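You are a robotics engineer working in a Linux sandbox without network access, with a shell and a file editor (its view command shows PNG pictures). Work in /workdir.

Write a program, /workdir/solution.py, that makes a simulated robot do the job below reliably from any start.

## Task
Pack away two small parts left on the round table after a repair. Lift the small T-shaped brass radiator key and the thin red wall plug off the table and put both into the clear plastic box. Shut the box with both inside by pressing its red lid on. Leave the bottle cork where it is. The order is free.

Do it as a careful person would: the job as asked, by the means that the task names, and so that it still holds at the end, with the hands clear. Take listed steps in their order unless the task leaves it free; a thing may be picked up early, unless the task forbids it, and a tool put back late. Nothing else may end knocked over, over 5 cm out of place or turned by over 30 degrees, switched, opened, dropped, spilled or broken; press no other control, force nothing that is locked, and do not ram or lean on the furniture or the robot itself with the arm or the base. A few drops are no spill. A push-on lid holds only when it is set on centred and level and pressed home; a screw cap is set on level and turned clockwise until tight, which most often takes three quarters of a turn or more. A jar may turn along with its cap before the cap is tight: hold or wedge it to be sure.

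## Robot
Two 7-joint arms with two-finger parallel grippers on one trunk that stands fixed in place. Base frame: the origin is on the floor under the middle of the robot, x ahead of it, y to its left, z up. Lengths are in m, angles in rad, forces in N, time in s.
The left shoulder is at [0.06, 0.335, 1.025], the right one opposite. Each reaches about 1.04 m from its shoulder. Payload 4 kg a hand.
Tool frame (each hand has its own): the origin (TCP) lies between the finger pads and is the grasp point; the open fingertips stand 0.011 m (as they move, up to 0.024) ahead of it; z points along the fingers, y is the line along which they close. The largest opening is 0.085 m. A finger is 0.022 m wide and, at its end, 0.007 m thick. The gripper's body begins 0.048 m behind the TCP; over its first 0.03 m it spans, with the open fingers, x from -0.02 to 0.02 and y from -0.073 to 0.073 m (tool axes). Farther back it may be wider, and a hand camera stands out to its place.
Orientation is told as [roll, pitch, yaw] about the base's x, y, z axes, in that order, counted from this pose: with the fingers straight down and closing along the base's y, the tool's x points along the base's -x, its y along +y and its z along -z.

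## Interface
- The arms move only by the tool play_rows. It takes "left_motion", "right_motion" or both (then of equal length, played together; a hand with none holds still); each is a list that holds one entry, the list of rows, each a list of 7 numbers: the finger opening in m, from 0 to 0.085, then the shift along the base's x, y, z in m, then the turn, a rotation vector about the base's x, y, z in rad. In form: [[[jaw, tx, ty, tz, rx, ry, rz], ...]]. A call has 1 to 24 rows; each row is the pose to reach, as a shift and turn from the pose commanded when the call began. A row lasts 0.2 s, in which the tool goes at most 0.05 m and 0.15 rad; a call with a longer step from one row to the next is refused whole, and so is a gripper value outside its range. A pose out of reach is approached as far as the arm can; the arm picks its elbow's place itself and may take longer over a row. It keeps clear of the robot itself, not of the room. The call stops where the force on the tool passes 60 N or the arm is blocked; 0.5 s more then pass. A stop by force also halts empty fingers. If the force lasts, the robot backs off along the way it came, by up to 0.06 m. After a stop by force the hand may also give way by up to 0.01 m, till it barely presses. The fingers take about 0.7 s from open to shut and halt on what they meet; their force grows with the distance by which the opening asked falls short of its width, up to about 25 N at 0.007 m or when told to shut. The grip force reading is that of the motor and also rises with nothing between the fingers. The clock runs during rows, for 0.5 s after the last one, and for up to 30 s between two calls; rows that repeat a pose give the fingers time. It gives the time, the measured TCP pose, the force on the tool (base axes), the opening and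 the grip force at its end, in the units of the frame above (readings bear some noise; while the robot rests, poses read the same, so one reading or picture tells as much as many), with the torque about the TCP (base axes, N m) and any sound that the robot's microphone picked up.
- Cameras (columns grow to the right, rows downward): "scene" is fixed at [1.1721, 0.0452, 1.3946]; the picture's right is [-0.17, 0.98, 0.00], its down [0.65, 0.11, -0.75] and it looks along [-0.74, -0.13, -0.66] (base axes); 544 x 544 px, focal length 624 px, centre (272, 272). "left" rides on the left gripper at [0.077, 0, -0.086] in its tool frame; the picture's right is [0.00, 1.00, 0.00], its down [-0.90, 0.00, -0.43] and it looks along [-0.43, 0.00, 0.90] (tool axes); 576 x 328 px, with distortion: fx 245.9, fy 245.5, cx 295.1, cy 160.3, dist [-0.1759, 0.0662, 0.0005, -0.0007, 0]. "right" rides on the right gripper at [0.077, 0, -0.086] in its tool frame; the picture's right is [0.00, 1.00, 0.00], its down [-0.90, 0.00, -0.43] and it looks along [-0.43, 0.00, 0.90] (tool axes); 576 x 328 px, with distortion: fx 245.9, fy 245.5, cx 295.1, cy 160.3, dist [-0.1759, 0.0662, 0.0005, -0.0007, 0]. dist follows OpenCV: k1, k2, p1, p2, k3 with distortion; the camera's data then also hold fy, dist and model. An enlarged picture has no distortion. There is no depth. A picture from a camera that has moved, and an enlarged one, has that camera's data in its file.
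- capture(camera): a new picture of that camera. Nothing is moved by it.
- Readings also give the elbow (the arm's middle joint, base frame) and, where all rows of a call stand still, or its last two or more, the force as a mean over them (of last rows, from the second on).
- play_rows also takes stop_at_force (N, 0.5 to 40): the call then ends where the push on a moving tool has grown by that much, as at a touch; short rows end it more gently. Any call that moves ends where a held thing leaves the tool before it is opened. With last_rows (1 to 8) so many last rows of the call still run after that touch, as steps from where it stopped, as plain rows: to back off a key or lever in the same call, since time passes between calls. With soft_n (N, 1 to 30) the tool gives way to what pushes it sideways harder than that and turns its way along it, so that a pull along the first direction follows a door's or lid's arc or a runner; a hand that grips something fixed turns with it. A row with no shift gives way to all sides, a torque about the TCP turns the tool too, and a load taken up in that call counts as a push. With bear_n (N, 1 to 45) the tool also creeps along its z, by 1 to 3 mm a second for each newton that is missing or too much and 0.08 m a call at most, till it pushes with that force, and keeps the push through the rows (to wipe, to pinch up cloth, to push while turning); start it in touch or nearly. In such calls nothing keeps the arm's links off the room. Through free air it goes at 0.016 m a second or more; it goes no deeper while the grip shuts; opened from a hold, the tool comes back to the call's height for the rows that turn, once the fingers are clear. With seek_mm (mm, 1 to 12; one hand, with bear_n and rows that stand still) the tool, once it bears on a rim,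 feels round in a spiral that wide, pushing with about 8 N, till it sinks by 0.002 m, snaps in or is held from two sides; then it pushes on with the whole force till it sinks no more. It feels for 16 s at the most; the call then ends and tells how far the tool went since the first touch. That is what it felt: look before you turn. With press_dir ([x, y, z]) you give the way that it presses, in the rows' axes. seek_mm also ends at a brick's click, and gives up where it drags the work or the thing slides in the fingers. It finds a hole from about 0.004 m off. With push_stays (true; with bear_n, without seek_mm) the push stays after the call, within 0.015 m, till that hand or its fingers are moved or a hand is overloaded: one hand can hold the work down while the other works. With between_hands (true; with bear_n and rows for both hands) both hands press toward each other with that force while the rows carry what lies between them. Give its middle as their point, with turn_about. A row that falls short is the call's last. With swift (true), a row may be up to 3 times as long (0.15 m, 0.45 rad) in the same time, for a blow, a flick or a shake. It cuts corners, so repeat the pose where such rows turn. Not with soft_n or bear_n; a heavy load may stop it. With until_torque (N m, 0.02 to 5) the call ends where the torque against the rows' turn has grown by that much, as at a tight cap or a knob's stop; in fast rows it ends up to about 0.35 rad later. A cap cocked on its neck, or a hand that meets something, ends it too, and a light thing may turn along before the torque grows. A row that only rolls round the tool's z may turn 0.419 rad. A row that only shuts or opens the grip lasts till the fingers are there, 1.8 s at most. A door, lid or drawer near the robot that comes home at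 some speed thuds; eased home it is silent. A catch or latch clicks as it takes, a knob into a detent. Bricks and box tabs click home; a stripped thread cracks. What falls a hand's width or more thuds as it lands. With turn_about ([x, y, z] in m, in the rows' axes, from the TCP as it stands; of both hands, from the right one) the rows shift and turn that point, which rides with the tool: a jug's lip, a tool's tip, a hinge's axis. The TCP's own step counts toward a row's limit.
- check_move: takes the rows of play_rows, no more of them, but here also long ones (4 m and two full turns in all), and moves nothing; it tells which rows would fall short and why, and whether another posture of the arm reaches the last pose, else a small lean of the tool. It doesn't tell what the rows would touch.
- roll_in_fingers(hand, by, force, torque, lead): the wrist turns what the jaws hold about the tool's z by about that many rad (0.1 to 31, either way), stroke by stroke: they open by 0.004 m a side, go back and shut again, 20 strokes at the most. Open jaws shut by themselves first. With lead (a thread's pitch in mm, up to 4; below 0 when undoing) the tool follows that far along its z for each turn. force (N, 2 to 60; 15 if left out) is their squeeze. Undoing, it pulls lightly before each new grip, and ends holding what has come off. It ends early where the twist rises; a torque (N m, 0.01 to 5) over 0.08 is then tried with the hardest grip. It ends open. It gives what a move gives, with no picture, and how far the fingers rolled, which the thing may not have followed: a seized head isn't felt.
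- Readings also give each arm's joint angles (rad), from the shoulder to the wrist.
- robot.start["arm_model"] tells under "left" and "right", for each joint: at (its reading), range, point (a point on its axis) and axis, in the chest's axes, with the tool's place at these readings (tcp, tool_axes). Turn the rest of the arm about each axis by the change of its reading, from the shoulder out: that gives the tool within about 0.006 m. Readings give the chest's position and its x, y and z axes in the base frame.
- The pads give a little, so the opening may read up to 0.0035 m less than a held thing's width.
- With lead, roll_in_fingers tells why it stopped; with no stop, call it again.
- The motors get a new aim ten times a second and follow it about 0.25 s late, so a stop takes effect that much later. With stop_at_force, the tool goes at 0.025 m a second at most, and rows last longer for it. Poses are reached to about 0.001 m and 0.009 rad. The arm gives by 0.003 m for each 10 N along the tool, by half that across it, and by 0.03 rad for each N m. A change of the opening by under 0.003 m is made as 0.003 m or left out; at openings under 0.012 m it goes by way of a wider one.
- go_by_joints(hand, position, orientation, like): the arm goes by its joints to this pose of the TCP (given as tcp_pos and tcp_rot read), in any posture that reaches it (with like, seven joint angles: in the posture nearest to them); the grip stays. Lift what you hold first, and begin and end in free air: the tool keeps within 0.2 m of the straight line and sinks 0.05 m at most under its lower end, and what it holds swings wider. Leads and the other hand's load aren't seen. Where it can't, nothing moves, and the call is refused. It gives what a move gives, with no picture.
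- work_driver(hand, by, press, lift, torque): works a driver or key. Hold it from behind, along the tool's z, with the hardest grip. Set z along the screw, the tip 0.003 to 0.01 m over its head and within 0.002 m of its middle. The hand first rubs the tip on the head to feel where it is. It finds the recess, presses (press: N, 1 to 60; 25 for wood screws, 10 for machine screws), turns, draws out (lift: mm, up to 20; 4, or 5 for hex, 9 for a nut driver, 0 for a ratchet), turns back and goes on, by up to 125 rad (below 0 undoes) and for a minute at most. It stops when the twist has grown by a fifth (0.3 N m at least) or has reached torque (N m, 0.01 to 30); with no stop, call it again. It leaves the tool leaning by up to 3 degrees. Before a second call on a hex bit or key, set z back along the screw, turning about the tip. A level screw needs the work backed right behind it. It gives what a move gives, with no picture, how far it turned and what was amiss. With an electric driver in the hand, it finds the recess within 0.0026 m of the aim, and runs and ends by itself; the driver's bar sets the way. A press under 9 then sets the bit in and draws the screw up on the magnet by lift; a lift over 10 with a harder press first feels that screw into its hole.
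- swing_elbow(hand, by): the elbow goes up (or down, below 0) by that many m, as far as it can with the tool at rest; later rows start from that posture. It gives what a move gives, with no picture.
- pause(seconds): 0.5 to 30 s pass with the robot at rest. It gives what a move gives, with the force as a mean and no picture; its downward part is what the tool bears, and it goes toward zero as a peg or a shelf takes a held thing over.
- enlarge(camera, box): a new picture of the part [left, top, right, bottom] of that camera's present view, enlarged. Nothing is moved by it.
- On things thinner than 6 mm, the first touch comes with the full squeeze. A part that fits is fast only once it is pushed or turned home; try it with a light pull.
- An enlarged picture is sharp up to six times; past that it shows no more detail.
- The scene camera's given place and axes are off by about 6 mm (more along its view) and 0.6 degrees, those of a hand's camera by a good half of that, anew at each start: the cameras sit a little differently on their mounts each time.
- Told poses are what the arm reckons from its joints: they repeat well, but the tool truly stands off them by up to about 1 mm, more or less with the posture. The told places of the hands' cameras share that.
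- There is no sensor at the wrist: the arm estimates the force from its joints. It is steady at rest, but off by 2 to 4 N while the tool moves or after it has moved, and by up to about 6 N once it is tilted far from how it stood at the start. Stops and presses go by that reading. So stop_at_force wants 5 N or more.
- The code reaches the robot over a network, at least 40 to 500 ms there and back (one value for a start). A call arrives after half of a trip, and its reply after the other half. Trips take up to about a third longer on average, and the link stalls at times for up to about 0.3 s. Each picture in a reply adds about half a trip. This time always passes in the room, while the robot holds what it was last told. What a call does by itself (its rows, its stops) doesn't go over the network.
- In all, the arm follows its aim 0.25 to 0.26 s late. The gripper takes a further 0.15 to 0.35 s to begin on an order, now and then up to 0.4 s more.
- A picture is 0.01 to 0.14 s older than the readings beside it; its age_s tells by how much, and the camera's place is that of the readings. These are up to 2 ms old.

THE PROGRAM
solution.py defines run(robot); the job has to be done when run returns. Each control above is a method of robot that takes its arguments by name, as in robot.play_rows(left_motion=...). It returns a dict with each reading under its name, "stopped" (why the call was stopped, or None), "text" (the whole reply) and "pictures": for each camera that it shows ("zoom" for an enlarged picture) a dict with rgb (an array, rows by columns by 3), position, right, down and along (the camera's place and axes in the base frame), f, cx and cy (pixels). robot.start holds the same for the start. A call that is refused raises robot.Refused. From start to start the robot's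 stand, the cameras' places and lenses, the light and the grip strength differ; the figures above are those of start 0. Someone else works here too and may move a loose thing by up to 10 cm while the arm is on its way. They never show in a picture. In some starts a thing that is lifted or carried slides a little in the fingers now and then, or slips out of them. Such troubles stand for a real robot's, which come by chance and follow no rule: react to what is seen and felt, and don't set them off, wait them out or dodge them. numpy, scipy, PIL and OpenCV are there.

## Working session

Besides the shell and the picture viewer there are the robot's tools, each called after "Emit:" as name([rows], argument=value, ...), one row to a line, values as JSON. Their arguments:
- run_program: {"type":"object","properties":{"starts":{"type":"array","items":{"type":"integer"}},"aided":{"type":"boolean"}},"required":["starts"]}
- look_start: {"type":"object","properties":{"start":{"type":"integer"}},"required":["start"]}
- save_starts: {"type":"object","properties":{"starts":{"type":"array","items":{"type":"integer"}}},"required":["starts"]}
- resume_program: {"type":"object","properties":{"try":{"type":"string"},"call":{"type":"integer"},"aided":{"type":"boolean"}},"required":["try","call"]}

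Start 0 reads:
time_s: 0.0
left_tcp_pos: [0.435, 0.1479, 1.106]
left_tcp_rot: [0.0, 0.0, 0.0]
left_ft_force: [0.0, 0.0, 0.0]
left_wrist_torque: [0.0, 0.0, 0.0]
left_gripper_width: 0.0852
left_gripper_force: 0.0
left_joint angles: [0.005, 0.307, -0.63, 1.361, 0.18, 1.531, 2.52]
left_elbow: [0.183, 0.336, 1.427]
right_tcp_pos: [0.4346, -0.151, 1.0768]
right_tcp_rot: [0.0, -0.002, 0.0]
right_ft_force: [0.0, 0.0, 0.0]
right_wrist_torque: [0.0, 0.0, 0.0]
right_gripper_width: 0.0852
right_gripper_force: 0.1
right_joint angles: [-0.073, 0.328, -0.728, 1.45, 0.218, 1.443, 2.485]
right_elbow: [0.1911, -0.3472, 1.4241]
chest position: [0.0, -0.0, 1.0248]
chest axes: [[1.0, 0.0, 0.0], [0.0, 1.0, 0.0], [0.0, 0.0, 1.0]]
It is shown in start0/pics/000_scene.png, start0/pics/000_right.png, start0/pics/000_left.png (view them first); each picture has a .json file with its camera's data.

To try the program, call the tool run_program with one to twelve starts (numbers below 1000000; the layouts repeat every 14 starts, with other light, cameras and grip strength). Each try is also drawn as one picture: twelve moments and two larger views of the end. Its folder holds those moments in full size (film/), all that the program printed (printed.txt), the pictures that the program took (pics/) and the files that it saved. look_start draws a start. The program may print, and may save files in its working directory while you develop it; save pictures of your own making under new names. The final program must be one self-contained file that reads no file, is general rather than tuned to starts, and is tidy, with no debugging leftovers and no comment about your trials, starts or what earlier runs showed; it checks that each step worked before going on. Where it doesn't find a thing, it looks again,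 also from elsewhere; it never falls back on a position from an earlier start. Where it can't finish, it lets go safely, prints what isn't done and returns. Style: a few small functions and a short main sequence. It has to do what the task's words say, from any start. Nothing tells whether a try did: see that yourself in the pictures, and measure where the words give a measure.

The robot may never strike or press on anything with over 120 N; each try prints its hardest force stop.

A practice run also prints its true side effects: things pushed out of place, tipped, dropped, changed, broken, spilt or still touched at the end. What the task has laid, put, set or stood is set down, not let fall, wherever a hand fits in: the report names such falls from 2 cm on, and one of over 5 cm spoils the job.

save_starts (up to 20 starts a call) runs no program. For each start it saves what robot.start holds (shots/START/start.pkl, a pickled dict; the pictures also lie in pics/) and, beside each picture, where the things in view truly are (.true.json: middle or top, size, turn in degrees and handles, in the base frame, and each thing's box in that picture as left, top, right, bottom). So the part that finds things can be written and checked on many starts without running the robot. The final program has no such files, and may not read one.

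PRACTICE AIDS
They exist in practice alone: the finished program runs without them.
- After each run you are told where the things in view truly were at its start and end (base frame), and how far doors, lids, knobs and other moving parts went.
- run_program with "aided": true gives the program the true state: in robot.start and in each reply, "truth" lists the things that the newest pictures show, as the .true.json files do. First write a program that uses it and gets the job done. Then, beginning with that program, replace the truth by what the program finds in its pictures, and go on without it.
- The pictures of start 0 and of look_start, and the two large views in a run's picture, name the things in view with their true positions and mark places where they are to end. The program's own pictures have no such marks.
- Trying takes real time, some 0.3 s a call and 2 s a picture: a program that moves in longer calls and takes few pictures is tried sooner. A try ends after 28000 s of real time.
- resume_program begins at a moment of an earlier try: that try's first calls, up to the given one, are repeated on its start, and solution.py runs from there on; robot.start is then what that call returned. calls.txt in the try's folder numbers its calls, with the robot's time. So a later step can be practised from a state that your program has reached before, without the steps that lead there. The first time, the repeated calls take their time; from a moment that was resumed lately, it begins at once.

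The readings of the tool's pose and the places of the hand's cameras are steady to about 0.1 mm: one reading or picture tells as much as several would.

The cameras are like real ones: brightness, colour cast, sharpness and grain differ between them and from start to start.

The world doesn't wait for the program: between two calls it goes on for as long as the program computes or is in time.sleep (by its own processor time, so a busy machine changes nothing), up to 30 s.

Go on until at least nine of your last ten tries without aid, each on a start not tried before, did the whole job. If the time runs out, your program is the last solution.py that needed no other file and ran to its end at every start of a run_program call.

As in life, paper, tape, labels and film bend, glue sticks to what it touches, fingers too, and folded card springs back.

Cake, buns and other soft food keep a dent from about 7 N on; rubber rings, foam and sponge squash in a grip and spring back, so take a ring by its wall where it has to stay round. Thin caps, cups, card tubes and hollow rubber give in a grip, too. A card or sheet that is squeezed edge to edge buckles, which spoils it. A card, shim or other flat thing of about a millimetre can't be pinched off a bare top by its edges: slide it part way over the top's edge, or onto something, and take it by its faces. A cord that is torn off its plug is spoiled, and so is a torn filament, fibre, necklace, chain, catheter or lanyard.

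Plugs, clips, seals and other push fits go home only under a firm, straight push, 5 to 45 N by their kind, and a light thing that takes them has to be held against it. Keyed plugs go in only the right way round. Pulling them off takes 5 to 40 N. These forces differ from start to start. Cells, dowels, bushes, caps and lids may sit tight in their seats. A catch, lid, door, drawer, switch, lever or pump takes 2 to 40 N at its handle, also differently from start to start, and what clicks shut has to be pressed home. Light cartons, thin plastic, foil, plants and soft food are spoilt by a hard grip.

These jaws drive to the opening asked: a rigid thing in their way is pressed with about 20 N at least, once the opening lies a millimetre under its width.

```bash
cd /workdir; ls -laR . | head -50; cat start0/pics/*.json; nproc; free -g; python3 -c "import cv2, scipy, numpy; print(cv2.__version__, scipy.__version__, numpy.__version__)"; pip list 2>/dev/null
```

```text
.:
total 16
drwxr-xr-x  4 agent agent 4096 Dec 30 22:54 .
drwxr-xr-x 22 root  root  4096 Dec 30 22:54 ..
drwxr-xr-x  2 agent agent 4096 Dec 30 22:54 pics
drwxr-xr-x  3 agent agent 4096 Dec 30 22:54 start0

./pics:
total 8
drwxr-xr-x 2 agent agent 4096 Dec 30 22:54 .
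drwxr-xr-x 4 agent agent 4096 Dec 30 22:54 ..

./start0:
total 12
drwxr-xr-x 3 agent agent 4096 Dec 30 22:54 .
drwxr-xr-x 4 agent agent 4096 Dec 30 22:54 ..
drwxr-xr-x 2 agent agent 4096 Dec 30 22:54 pics

./start0/pics:
total 900
drwxr-xr-x 2 agent agent   4096 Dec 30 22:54 .
drwxr-xr-x 3 agent agent   4096 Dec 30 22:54 ..
-rw-r--r-- 1 agent agent    273 Jan  1  1970 000_left.json
-rw-r--r-- 1 agent agent 242658 Jan  1  1970 000_left.png
-rw-r--r-- 1 agent agent    274 Jan  1  1970 000_right.json
-rw-r--r-- 1 agent agent 244096 Jan  1  1970 000_right.png
-rw-r--r-- 1 agent agent    197 Jan  1  1970 000_scene.json
-rw-r--r-- 1 agent agent 409411 Jan  1  1970 000_scene.png
{"position": [0.3584, 0.1486, 1.1924], "right": [-0.0003, 1.0, 0.0023], "down": [0.903, -0.0007, 0.4296], "along": [0.4296, 0.0023, -0.903], "f": 245.9, "cx": 295.1, "cy": 160.3, "fy": 245.5, "dist": [-0.1759, 0.0662, 0.0005, -0.0007, 0], "model": "radial", "age_s": 0.044}{"position": [0.3587, -0.1509, 1.1632], "right": [0.001, 1.0, 0.0021], "down": [0.9025, -0.0018, 0.4307], "along": [0.4307, 0.0014, -0.9025], "f": 245.9, "cx": 295.1, "cy": 160.3, "fy": 245.5, "dist": [-0.1759, 0.0662, 0.0005, -0.0007, 0], "model": "radial", "age_s": 0.028}{"position": [1.1721, 0.0452, 1.3946], "right": [-0.1726, 0.985, 0.0], "down": [0.6473, 0.1134, -0.7537], "along": [-0.7424, -0.1301, -0.6572], "f": 623.5, "cx": 272.0, "cy": 272.0, "age_s": 0.063}2
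               total        used        free      shared  buff/cache   available
Mem:               3           0           3           0           0           3
Swap:              0           0           0
4.12.0 1.16.1 2.3.5
```

View /workdir/start0/pics/000_scene.png

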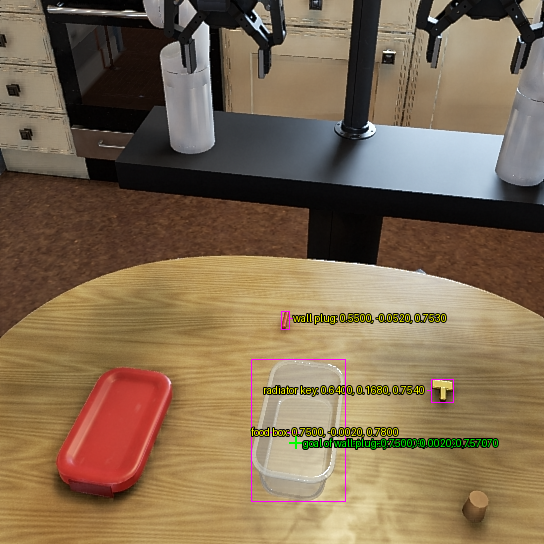

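View /workdir/start0/pics/000_right.png

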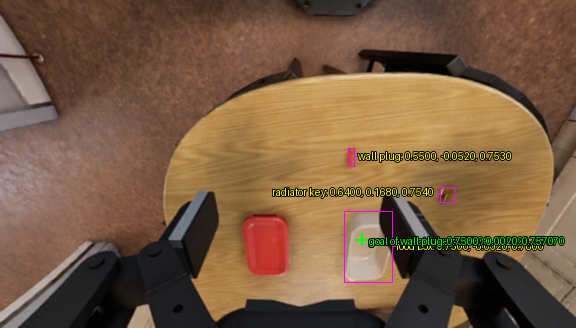

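View /workdir/start0/pics/000_left.png

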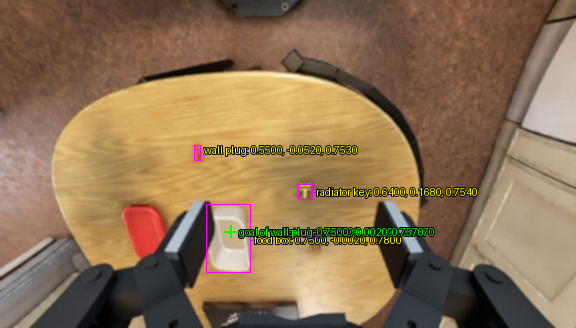

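Emit:
save_starts(starts=[0,1,2,3,4,5,6,7,8,9,10,11,12,13,14,15,16,17,18,19])

```text
shots/0: start.pkl, pics/000_scene.true.json, pics/000_right.true.json, pics/000_left.true.json
shots/1: start.pkl, pics/000_scene.true.json, pics/000_right.true.json, pics/000_left.true.json
shots/2: start.pkl, pics/000_scene.true.json, pics/000_right.true.json, pics/000_left.true.json
shots/3: start.pkl, pics/000_scene.true.json, pics/000_right.true.json, pics/000_left.true.json
shots/4: start.pkl, pics/000_scene.true.json, pics/000_right.true.json, pics/000_left.true.json
shots/5: start.pkl, pics/000_scene.true.json, pics/000_right.true.json, pics/000_left.true.json
shots/6: start.pkl, pics/000_scene.true.json, pics/000_right.true.json, pics/000_left.true.json
shots/7: start.pkl, pics/000_scene.true.json, pics/000_right.true.json, pics/000_left.true.json
shots/8: start.pkl, pics/000_scene.true.json, pics/000_right.true.json, pics/000_left.true.json
shots/9: start.pkl, pics/000_scene.true.json, pics/000_right.true.json, pics/000_left.true.json
shots/10: start.pkl, pics/000_scene.true.json, pics/000_right.true.json, pics/000_left.true.json
shots/11: start.pkl, pics/000_scene.true.json, pics/000_right.true.json, pics/000_left.true.json
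shots/12: start.pkl, pics/000_scene.true.json, pics/000_right.true.json, pics/000_left.true.json
shots/13: start.pkl, pics/000_scene.true.json, pics/000_right.true.json, pics/000_left.true.json
shots/14: start.pkl, pics/000_scene.true.json, pics/000_right.true.json, pics/000_left.true.json
shots/15: start.pkl, pics/000_scene.true.json, pics/000_right.true.json, pics/000_left.true.json
shots/16: start.pkl, pics/000_scene.true.json, pics/000_right.true.json, pics/000_left.true.json
shots/17: start.pkl, pics/000_scene.true.json, pics/000_right.true.json, pics/000_left.true.json
shots/18: start.pkl, pics/000_scene.true.json, pics/000_right.true.json, pics/000_left.true.json
shots/19: start.pkl, pics/000_scene.true.json, pics/000_right.true.json, pics/000_left.true.json
```

```bash
cd /workdir; ls shots/0 shots/0/pics; cat shots/0/pics/*.true.json; echo; python3 -c "
import pickle
s=pickle.load(open('shots/0/start.pkl','rb'))
for k,v in s.items():
    if k=='pictures':
        for c,p in v.items(): print(c,{a:(b if a!='rgb' else b.shape) for a,b in p.items()})
    else: print(k,repr(v))
"
python3 -c "
from PIL import Image
for j,r in enumerate([range(0,9),range(9,18)]):
    M=Image.new('RGB',(544*3,544*3))
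    for n,i in enumerate(r):
        M.paste(Image.open(f'shots/{i}/pics/000_scene.png'),(544*(n%3),544*(n//3)))
    M.save(f'/tmp/m{j}.png')
"
```

```text
shots/0:
pics
start.pkl

shots/0/pics:
000_left.json
000_left.png
000_left.true.json
000_right.json
000_right.png
000_right.true.json
000_scene.json
000_scene.png
000_scene.true.json
{"time_s": 0.0, "things": [{"name": "radiator key", "centre": [0.64, 0.168, 0.754], "size": [0.033, 0.028, 0.008], "yaw": 0.0, "tilt": 0, "foot_top_z": [0.75, 0.758], "box": [298, 184, 312, 199]}, {"name": "food box", "centre": [0.75, -0.002, 0.78], "size": [0.162, 0.09, 0.061], "yaw": 0.0, "tilt": 0, "foot_top_z": [0.75, 0.811], "box": [206, 204, 250, 272]}, {"name": "wall plug", "centre": [0.55, -0.052, 0.753], "size": [0.035, 0.007, 0.007], "yaw": 0.0, "tilt": 0, "foot_top_z": [0.75, 0.757], "box": [194, 145, 200, 160]}]}{"time_s": 0.0, "things": [{"name": "radiator key", "centre": [0.64, 0.168, 0.754], "size": [0.033, 0.028, 0.008], "yaw": 0.0, "tilt": 0, "foot_top_z": [0.75, 0.758], "box": [440, 187, 454, 202]}, {"name": "food box", "centre": [0.75, -0.002, 0.78], "size": [0.162, 0.09, 0.061], "yaw": 0.0, "tilt": 0, "foot_top_z": [0.75, 0.811], "box": [344, 211, 392, 282]}, {"name": "wall plug", "centre": [0.55, -0.052, 0.753], "size": [0.035, 0.007, 0.007], "yaw": 0.0, "tilt": 0, "foot_top_z": [0.75, 0.757], "box": [348, 148, 354, 166]}]}{"time_s": 0.0, "things": [{"name": "radiator key", "centre": [0.64, 0.168, 0.754], "size": [0.033, 0.028, 0.008], "yaw": 0.0, "tilt": 0, "foot_top_z": [0.75, 0.758], "box": [431, 379, 453, 402]}, {"name": "food box", "centre": [0.75, -0.002, 0.78], "size": [0.162, 0.09, 0.061], "yaw": 0.0, "tilt": 0, "foot_top_z": [0.75, 0.811], "box": [251, 359, 345, 501]}, {"name": "wall plug", "centre": [0.55,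 -0.052, 0.753], "size": [0.035, 0.007, 0.007], "yaw": 0.0, "tilt": 0, "foot_top_z": [0.75, 0.757], "box": [281, 311, 289, 329]}]}
stopped None
text 'time_s: 0.0\nleft_tcp_pos: [0.435, 0.1479, 1.106]\nleft_tcp_rot: [0.0, 0.0, 0.0]\nleft_ft_force: [0.0, 0.0, 0.0]\nleft_wrist_torque: [0.0, 0.0, 0.0]\nleft_gripper_width: 0.0852\nleft_gripper_force: 0.0\nleft_joint angles: [0.005, 0.307, -0.63, 1.361, 0.18, 1.531, 2.52]\nleft_elbow: [0.183, 0.336, 1.427]\nright_tcp_pos: [0.4346, -0.151, 1.0768]\nright_tcp_rot: [0.0, -0.002, 0.0]\nright_ft_force: [0.0, 0.0, 0.0]\nright_wrist_torque: [0.0, 0.0, 0.0]\nright_gripper_width: 0.0852\nright_gripper_force: 0.1\nright_joint angles: [-0.073, 0.328, -0.728, 1.45, 0.218, 1.443, 2.485]\nright_elbow: [0.1911, -0.3472, 1.4241]\nchest position: [0.0, -0.0, 1.0248]\nchest axes: [[1.0, 0.0, 0.0], [0.0, 1.0, 0.0], [0.0, 0.0, 1.0]]'
time_s 0.0
left_tcp_pos [0.435, 0.1479, 1.106]
left_tcp_rot [0.0, 0.0, 0.0]
left_ft_force [0.0, 0.0, 0.0]
left_wrist_torque [0.0, 0.0, 0.0]
left_gripper_width 0.0852
left_gripper_force 0.0
left_joint angles [0.005, 0.307, -0.63, 1.361, 0.18, 1.531, 2.52]
left_elbow [0.183, 0.336, 1.427]
right_tcp_pos [0.4346, -0.151, 1.0768]
right_tcp_rot [0.0, -0.002, 0.0]
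right_ft_force [0.0, 0.0, 0.0]
right_wrist_torque [0.0, 0.0, 0.0]
right_gripper_width 0.0852
right_gripper_force 0.1
right_joint angles [-0.073, 0.328, -0.728, 1.45, 0.218, 1.443, 2.485]
right_elbow [0.1911, -0.3472, 1.4241]
chest position [0.0, -0.0, 1.0248]
chest axes [[1.0, 0.0, 0.0], [0.0, 1.0, 0.0], [0.0, 0.0, 1.0]]
scene {'position': array([1.1721, 0.0452, 1.3946]), 'right': array([-0.1726,  0.985 ,  0.    ]), 'down': array([ 0.6473,  0.1134, -0.7537]), 'along': array([-0.7424, -0.1301, -0.6572]), 'f': 623.5, 'cx': 272.0, 'cy': 272.0, 'age_s': 0.063, 'rgb': (544, 544, 3)}
right {'position': array([ 0.3587, -0.1509,  1.1632]), 'right': array([0.001 , 1.    , 0.0021]), 'down': array([ 0.9025, -0.0018,  0.4307]), 'along': array([ 0.4307,  0.0014, -0.9025]), 'f': 245.9, 'cx': 295.1, 'cy': 160.3, 'fy': 245.5, 'dist': array([-0.1759,  0.0662,  0.0005, -0.0007,  0.    ]), 'model': 'radial', 'age_s': 0.028, 'rgb': (328, 576, 3)}
left {'position': array([0.3584, 0.1486, 1.1924]), 'right': array([-3.0e-04,  1.0e+00,  2.3e-03]), 'down': array([ 9.030e-01, -7.000e-04,  4.296e-01]), 'along': array([ 0.4296,  0.0023, -0.903 ]), 'f': 245.9, 'cx': 295.1, 'cy': 160.3, 'fy': 245.5, 'dist': array([-0.1759,  0.0662,  0.0005, -0.0007,  0.    ]), 'model': 'radial', 'age_s': 0.044, 'rgb': (328, 576, 3)}
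arm_model {'left': {'at': [0.00541, 0.30665, -0.63059, 1.36171, 0.17907, 1.531, 2.52043], 'range': [[-3.05433, 3.05433], [-2.19911, 2.19911], [-3.05433, 3.05433], [0.03491, 2.53073], [-3.05433, 3.05433], [-2.04204, 2.04204], [-3.05433, 3.05433]], 'point': [[0.06, 0.33, -0.1284], [0.06, 0.3354, 0.0], [0.1236, 0.3414, 0.2006], [0.1835, 0.3359, 0.4023], [0.3493, 0.2097, 0.3949], [0.4353, 0.148, 0.3906], [0.4351, 0.1479, 0.2232]], 'axis': [[0.0, 0.0, -1.0], [0.0054, 1.0, 0.0], [0.3018, -0.0016, 0.9534], [0.5664, 0.8047, -0.178], [0.8128, -0.5811, -0.0406], [0.5816, 0.8135, 0.0001], [-0.0006, 0.0005, -1.0]], 'slides': [False, False, False, False, False, False, False], 'tcp': [0.435, 0.148, 0.0811], 'tool_axes': [[-1.0, -0.0004, 0.0006], [-0.0004, 1.0, 0.0005], [-0.0006, 0.0005, -1.0]]}, 'right': {'at': [-0.07261, 0.32847, -0.7271, 1.45107, 0.21817, 1.44304, 2.48552], 'range': [[-3.05433, 3.05433], [-2.19911, 2.19911], [-3.05433, 3.05433], [0.03491, 2.53073], [-3.05433, 3.05433], [-2.04204, 2.04204], [-3.05433, 3.05433]], 'point': [[0.06, -0.33, -0.1284], [0.0596, -0.3354, 0.0], [0.1269, -0.3466, 0.1991], [0.1909, -0.3465, 0.3996], [0.3512, -0.2155, 0.3747], [0.4344, -0.1513, 0.3613], [0.4345, -0.1511, 0.1939]], 'axis': [[0.0, 0.0, 1.0], [0.0725, 0.9974, 0.0], [-0.3218, 0.0234, -0.9465], [-0.5733, 0.7908, 0.2145], [-0.7866, -0.6045, 0.1262], [-0.6094, 0.7929, -0.0002], [-0.0011, -0.0006, 1.0]], 'slides': [False, False, False, False, False, False, False], 'tcp': [0.4346, -0.151, 0.0518], 'tool_axes': [[-1.0, 0.0007, -0.0011], [0.0007, 1.0, 0.0006], [0.0011, 0.0006, -1.0]]}}
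```

View /tmp/m0.png

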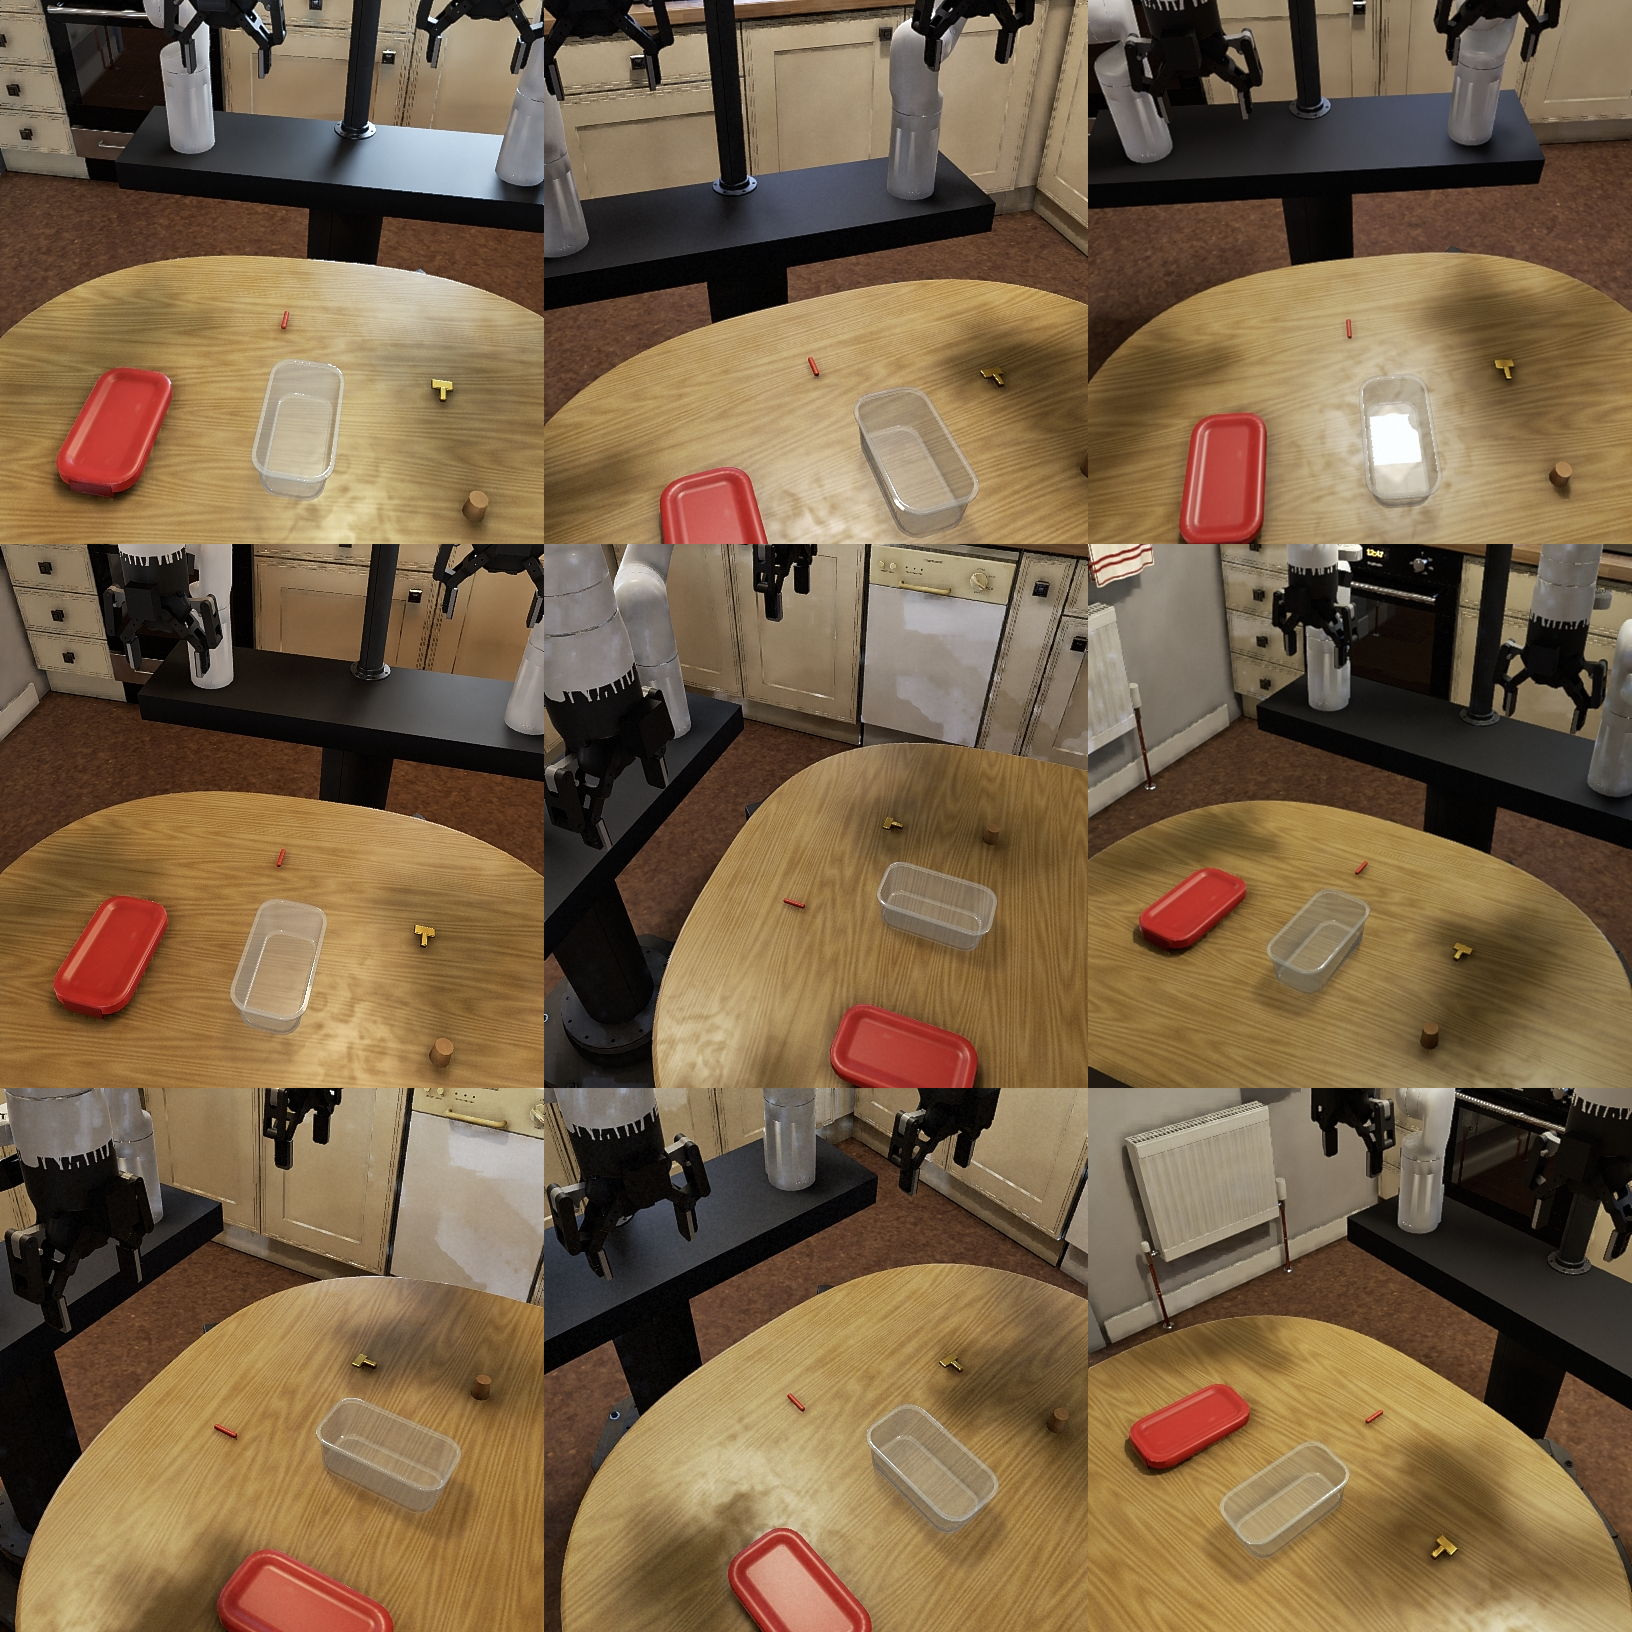

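View /tmp/m1.png

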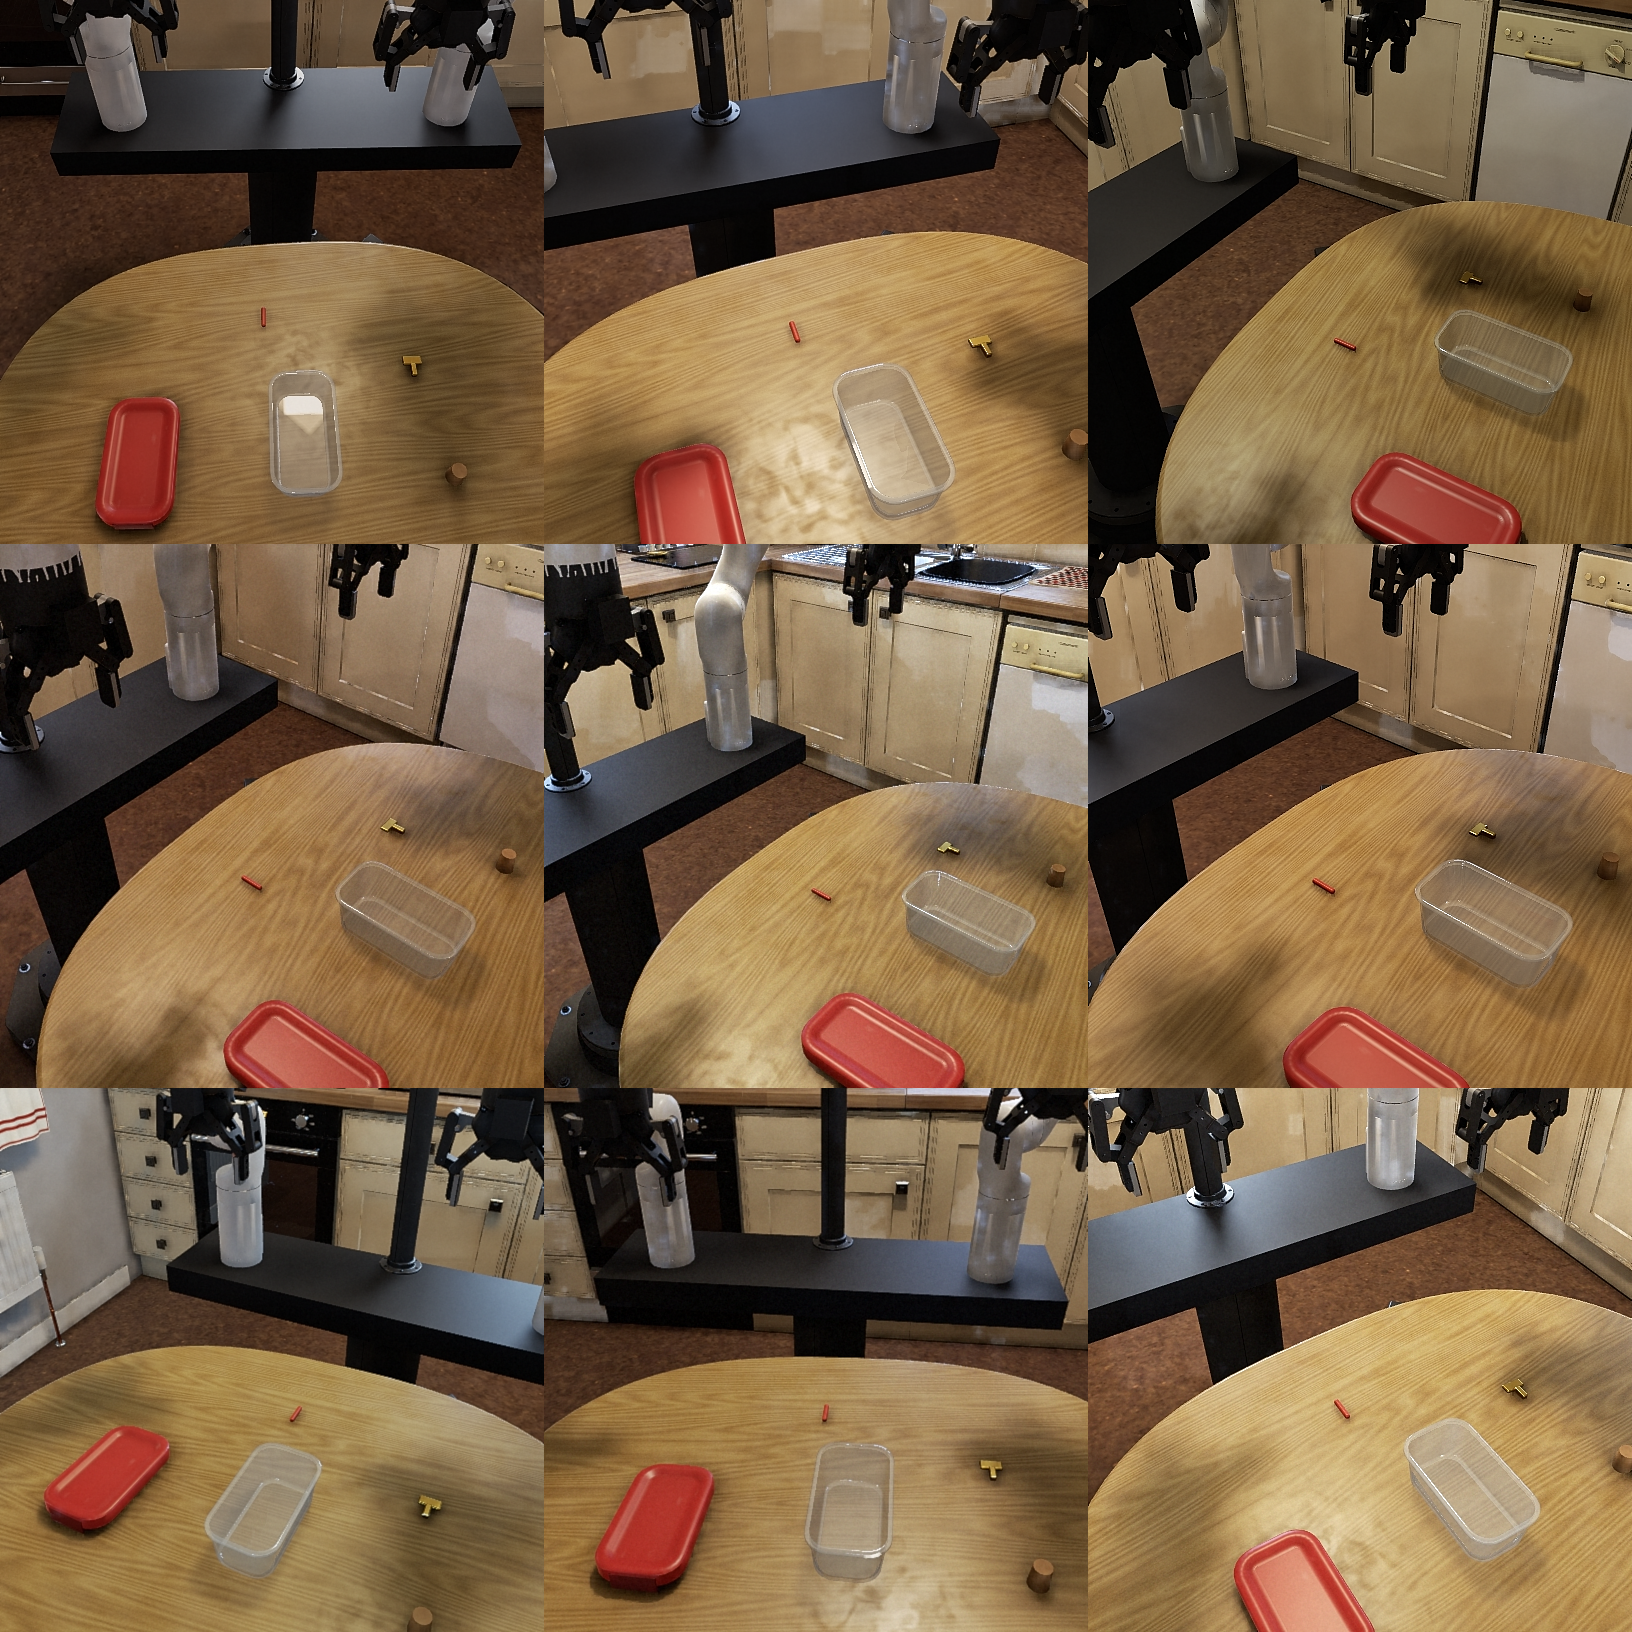

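```bash
cd /workdir; python3 -c "
import pickle,json,numpy as np
for i in range(20):
    s=pickle.load(open(f'shots/{i}/start.pkl','rb'))
    th={}
    for c in ['scene','left','right']:
        for t in json.load(open(f'shots/{i}/pics/000_{c}.true.json'))['things']: th[t['name']]=t
    print(i,' | '.join(f\"{n[:8]} {t['centre']} y{t['yaw']} {t['size']}\" for n,t in sorted(th.items())))
    print('    ',s['left_tcp_pos'],s['right_tcp_pos'],s['left_tcp_rot'],s['right_tcp_rot'],s['chest position'],s['pictures']['scene']['position'],s['pictures']['scene']['f'],s['pictures']['right']['f'], s['pictures']['right']['rgb'].shape)
"
python3 -c "
from PIL import Image
M=Image.new('RGB',(576*3,328*5))
for n in range(15):
    M.paste(Image.open(f'shots/{n}/pics/000_right.png'),(576*(n%3),328*(n//3)))
M.save(f'/tmp/m0.png')
"
```

```text
0 food box [0.75, -0.002, 0.78] y0.0 [0.162, 0.09, 0.061] | radiator [0.64, 0.168, 0.754] y0.0 [0.033, 0.028, 0.008] | wall plu [0.55, -0.052, 0.753] y0.0 [0.035, 0.007, 0.007]
     [0.435, 0.1479, 1.106] [0.4346, -0.151, 1.0768] [0.0, 0.0, 0.0] [0.0, -0.002, 0.0] [0.0, -0.0, 1.0248] [1.1721 0.0452 1.3946] 623.5 245.9 (328, 576, 3)
1 food box [0.7, 0.048, 0.78] y0.0 [0.162, 0.09, 0.061] | radiator [0.59, 0.218, 0.754] y0.0 [0.033, 0.028, 0.008] | wall plu [0.5, -0.002, 0.753] y0.0 [0.035, 0.007, 0.007]
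     [0.3988, 0.229, 1.1104] [0.4151, -0.196, 1.1294] [0.002, 0.0, 0.0] [0.0, 0.0, 0.0] [0.0001, -0.0001, 1.0248] [ 1.1135 -0.1797  1.3591] 652.7 245.9 (328, 576, 3)
2 food box [0.75, 0.098, 0.78] y0.0 [0.162, 0.09, 0.061] | radiator [0.64, 0.268, 0.754] y0.0 [0.033, 0.028, 0.008] | wall plu [0.55, 0.048, 0.753] y0.0 [0.035, 0.007, 0.007]
     [0.3898, 0.2448, 1.1044] [0.4461, -0.1118, 1.0797] [0.0, -0.002, 0.002] [0.0, 0.0, 0.0] [-0.0, 0.0001, 1.0247] [1.0802 0.0281 1.4967] 596.5 245.9 (328, 576, 3)
3 food box [0.75, -0.002, 0.78] y0.0 [0.162, 0.09, 0.061] | lid [0.769, -0.22, 0.763] y0.0 [0.17, 0.098, 0.017] | radiator [0.64, 0.168, 0.754] y0.0 [0.033, 0.028, 0.008] | wall plu [0.55, -0.052, 0.753] y0.0 [0.035, 0.007, 0.007]
     [0.428, 0.1682, 1.1118] [0.4969, -0.2203, 1.0284] [0.0, 0.0, 0.0] [0.0, -0.002, 0.0] [0.0002, -0.0001, 1.0247] [1.1407 0.093  1.4253] 592.7 245.9 (328, 576, 3)
4 food box [0.7, 0.048, 0.78] y0.0 [0.162, 0.09, 0.061] | lid [0.719, -0.17, 0.763] y0.0 [0.17, 0.098, 0.017] | radiator [0.59, 0.218, 0.754] y0.0 [0.033, 0.028, 0.008] | wall plu [0.5, -0.002, 0.753] y0.0 [0.035, 0.007, 0.007]
     [0.4094, 0.2109, 1.1271] [0.4209, -0.1848, 1.0859] [0.0, -0.002, 0.0] [0.002, -0.002, 0.0] [0.0001, 0.0001, 1.0248] [ 0.7384 -0.4829  1.4584] 580.4 245.9 (328, 576, 3)
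5 food box [0.75, 0.098, 0.78] y0.0 [0.162, 0.09, 0.061] | lid [0.769, -0.12, 0.763] y0.0 [0.17, 0.098, 0.017] | radiator [0.64, 0.268, 0.754] y0.0 [0.033, 0.028, 0.008] | wall plu [0.55, 0.048, 0.753] y0.0 [0.035, 0.007, 0.007]
     [0.4649, 0.2821, 1.0654] [0.4487, -0.1008, 1.0593] [0.0, 0.0, 0.002] [0.0, 0.0, 0.0] [0.0, -0.0001, 1.0248] [1.3703 0.5197 1.5486] 747.3 245.9 (328, 576, 3)
6 cork [0.8, 0.198, 0.764] y0.0 [0.024, 0.024, 0.028] | food box [0.75, -0.002, 0.78] y0.0 [0.162, 0.09, 0.061] | lid [0.769, -0.22, 0.763] y0.0 [0.17, 0.098, 0.017] | radiator [0.64, 0.168, 0.754] y0.0 [0.033, 0.028, 0.008] | wall plu [0.55, -0.052, 0.753] y0.0 [0.035, 0.007, 0.007]
     [0.507, 0.1957, 1.0363] [0.5125, -0.1808, 1.0315] [0.0, 0.0, 0.0] [0.004, 0.0, 0.0] [0.0, -0.0001, 1.0248] [ 0.9291 -0.5165  1.3858] 675.3 245.9 (328, 576, 3)
7 cork [0.75, 0.248, 0.764] y0.0 [0.024, 0.024, 0.028] | food box [0.7, 0.048, 0.78] y0.0 [0.162, 0.09, 0.061] | lid [0.719, -0.17, 0.763] y0.0 [0.17, 0.098, 0.017] | radiator [0.59, 0.218, 0.754] y0.0 [0.033, 0.028, 0.008] | wall plu [0.5, -0.002, 0.753] y0.0 [0.035, 0.007, 0.007]
     [0.4954, 0.2234, 1.0283] [0.439, -0.1334, 1.0615] [0.0, -0.002, 0.0] [0.0, 0.002, 0.004] [0.0001, 0.0001, 1.0248] [ 0.9267 -0.3158  1.4787] 646.8 245.9 (328, 576, 3)
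8 food box [0.75, 0.098, 0.78] y0.0 [0.162, 0.09, 0.061] | radiator [0.64, 0.268, 0.754] y0.0 [0.033, 0.028, 0.008] | wall plu [0.55, 0.048, 0.753] y0.0 [0.035, 0.007, 0.007]
     [0.4068, 0.2148, 1.09] [0.4437, -0.1219, 1.0787] [0.0, -0.002, 0.0] [0.0, 0.0, 0.0] [-0.0, -0.0, 1.025] [0.971  0.4771 1.4286] 581.1 245.9 (328, 576, 3)
9 food box [0.75, -0.002, 0.78] y0.0 [0.162, 0.09, 0.061] | radiator [0.64, 0.168, 0.754] y0.0 [0.033, 0.028, 0.008] | wall plu [0.55, -0.052, 0.753] y0.0 [0.035, 0.007, 0.007]
     [0.4328, 0.154, 1.1039] [0.407, -0.2141, 1.1298] [0.0, 0.002, 0.0] [0.0, -0.002, 0.004] [-0.0001, 0.0002, 1.0248] [ 1.0221 -0.0473  1.5497] 587.1 245.9 (328, 576, 3)
10 cork [0.75, 0.248, 0.764] y0.0 [0.024, 0.024, 0.028] | food box [0.7, 0.048, 0.78] y0.0 [0.162, 0.09, 0.061] | lid [0.719, -0.17, 0.763] y0.0 [0.17, 0.098, 0.017] | radiator [0.59, 0.218, 0.754] y0.0 [0.033, 0.028, 0.008] | wall plu [0.5, -0.002, 0.753] y0.0 [0.035, 0.007, 0.007]
     [0.4847, 0.2475, 1.0385] [0.4452, -0.115, 1.1185] [0.002, 0.0, 0.0] [0.0, 0.0, 0.0] [-0.0001, -0.0001, 1.0248] [ 1.0705 -0.1487  1.4274] 701.4 245.9 (328, 576, 3)
11 cork [0.8, 0.298, 0.764] y0.0 [0.024, 0.024, 0.028] | food box [0.75, 0.098, 0.78] y0.0 [0.162, 0.09, 0.061] | radiator [0.64, 0.268, 0.754] y0.0 [0.033, 0.028, 0.008] | wall plu [0.55, 0.048, 0.753] y0.0 [0.035, 0.007, 0.007]
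     [0.4737, 0.266, 1.042] [0.4457, -0.1132, 1.1274] [0.0, 0.0, 0.0] [0.0, -0.002, 0.0] [0.0001, -0.0002, 1.0247] [ 0.8967 -0.465   1.3705] 639.8 245.9 (328, 576, 3)
12 cork [0.75, 0.248, 0.764] y0.0 [0.024, 0.024, 0.028] | food box [0.7, 0.048, 0.78] y0.0 [0.162, 0.09, 0.061] | lid [0.719, -0.17, 0.763] y0.0 [0.17, 0.098, 0.017] | radiator [0.59, 0.218, 0.754] y0.0 [0.033, 0.028, 0.008] | wall plu [0.5, -0.002, 0.753] y0.0 [0.035, 0.007, 0.007]
     [0.4696, 0.2733, 1.0535] [0.4289, -0.1672, 1.0718] [0.0, 0.0, 0.0] [0.0, -0.004, 0.002] [0.0, 0.0001, 1.0249] [ 0.9053 -0.4365  1.3969] 643.0 245.9 (328, 576, 3)
13 food box [0.75, 0.098, 0.78] y0.0 [0.162, 0.09, 0.061] | radiator [0.64, 0.268, 0.754] y0.0 [0.033, 0.028, 0.008] | wall plu [0.55, 0.048, 0.753] y0.0 [0.035, 0.007, 0.007]
     [0.46, 0.2875, 1.0959] [0.4301, -0.1624, 1.0741] [0.0, -0.002, -0.002] [0.0, 0.0, 0.0] [0.0002, 0.0, 1.0247] [ 0.9684 -0.4555  1.3166] 586.0 245.9 (328, 576, 3)
14 cork [0.8, 0.198, 0.764] y0.0 [0.024, 0.024, 0.028] | food box [0.75, -0.002, 0.78] y0.0 [0.162, 0.09, 0.061] | radiator [0.64, 0.168, 0.754] y0.0 [0.033, 0.028, 0.008] | wall plu [0.55, -0.052, 0.753] y0.0 [0.035, 0.007, 0.007]
     [0.5218, 0.1519, 1.028] [0.4331, -0.1554, 1.095] [0.0, 0.002, 0.002] [0.0, -0.002, 0.0] [-0.0, -0.0001, 1.0247] [ 0.9969 -0.5106  1.3272] 695.6 245.9 (328, 576, 3)
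15 food box [0.7, 0.048, 0.78] y0.0 [0.162, 0.09, 0.061] | lid [0.719, -0.17, 0.763] y0.0 [0.17, 0.098, 0.017] | radiator [0.59, 0.218, 0.754] y0.0 [0.033, 0.028, 0.008] | wall plu [0.5, -0.002, 0.753] y0.0 [0.035, 0.007, 0.007]
     [0.413, 0.2025, 1.0835] [0.4277, -0.1674, 1.0722] [0.0, 0.0, 0.0] [0.0, 0.0, 0.002] [0.0, -0.0, 1.0247] [1.11   0.259  1.3413] 591.3 245.9 (328, 576, 3)
16 food box [0.75, 0.098, 0.78] y0.0 [0.162, 0.09, 0.061] | lid [0.769, -0.12, 0.763] y0.0 [0.17, 0.098, 0.017] | radiator [0.64, 0.268, 0.754] y0.0 [0.033, 0.028, 0.008] | wall plu [0.55, 0.048, 0.753] y0.0 [0.035, 0.007, 0.007]
     [0.4557, 0.2955, 1.0879] [0.5051, -0.2003, 1.0454] [-0.002, -0.002, -0.001] [0.0, 0.0, -0.002] [0.0001, -0.0001, 1.0248] [1.2263 0.1218 1.3143] 622.9 245.9 (328, 576, 3)
17 cork [0.8, 0.198, 0.764] y0.0 [0.024, 0.024, 0.028] | food box [0.75, -0.002, 0.78] y0.0 [0.162, 0.09, 0.061] | radiator [0.64, 0.168, 0.754] y0.0 [0.033, 0.028, 0.008] | wall plu [0.55, -0.052, 0.753] y0.0 [0.035, 0.007, 0.007]
     [0.4997, 0.2132, 1.0224] [0.4279, -0.1697, 1.0707] [0.0, 0.0, -0.002] [0.0, -0.002, 0.0] [0.0, -0.0001, 1.0247] [ 1.0734 -0.3247  1.4234] 683.7 245.9 (328, 576, 3)
18 cork [0.75, 0.248, 0.764] y0.0 [0.024, 0.024, 0.028] | food box [0.7, 0.048, 0.78] y0.0 [0.162, 0.09, 0.061] | radiator [0.59, 0.218, 0.754] y0.0 [0.033, 0.028, 0.008] | wall plu [0.5, -0.002, 0.753] y0.0 [0.035, 0.007, 0.007]
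     [0.5065, 0.1966, 1.0527] [0.4172, -0.1938, 1.1293] [0.0, 0.0, 0.0] [0.0, 0.0, 0.0] [-0.0, -0.0, 1.0249] [ 0.9789 -0.2416  1.4792] 633.1 245.9 (328, 576, 3)
19 cork [0.8, 0.298, 0.764] y0.0 [0.024, 0.024, 0.028] | food box [0.75, 0.098, 0.78] y0.0 [0.162, 0.09, 0.061] | lid [0.769, -0.12, 0.763] y0.0 [0.17, 0.098, 0.017] | radiator [0.64, 0.268, 0.754] y0.0 [0.033, 0.028, 0.008] | wall plu [0.55, 0.048, 0.753] y0.0 [0.035, 0.007, 0.007]
     [0.49, 0.235, 1.0685] [0.4414, -0.129, 1.0641] [0.0, 0.0, 0.002] [0.0, 0.0, -0.002] [-0.0001, -0.0001, 1.0248] [0.8544 0.4048 1.553 ] 617.6 245.9 (328, 576, 3)
```

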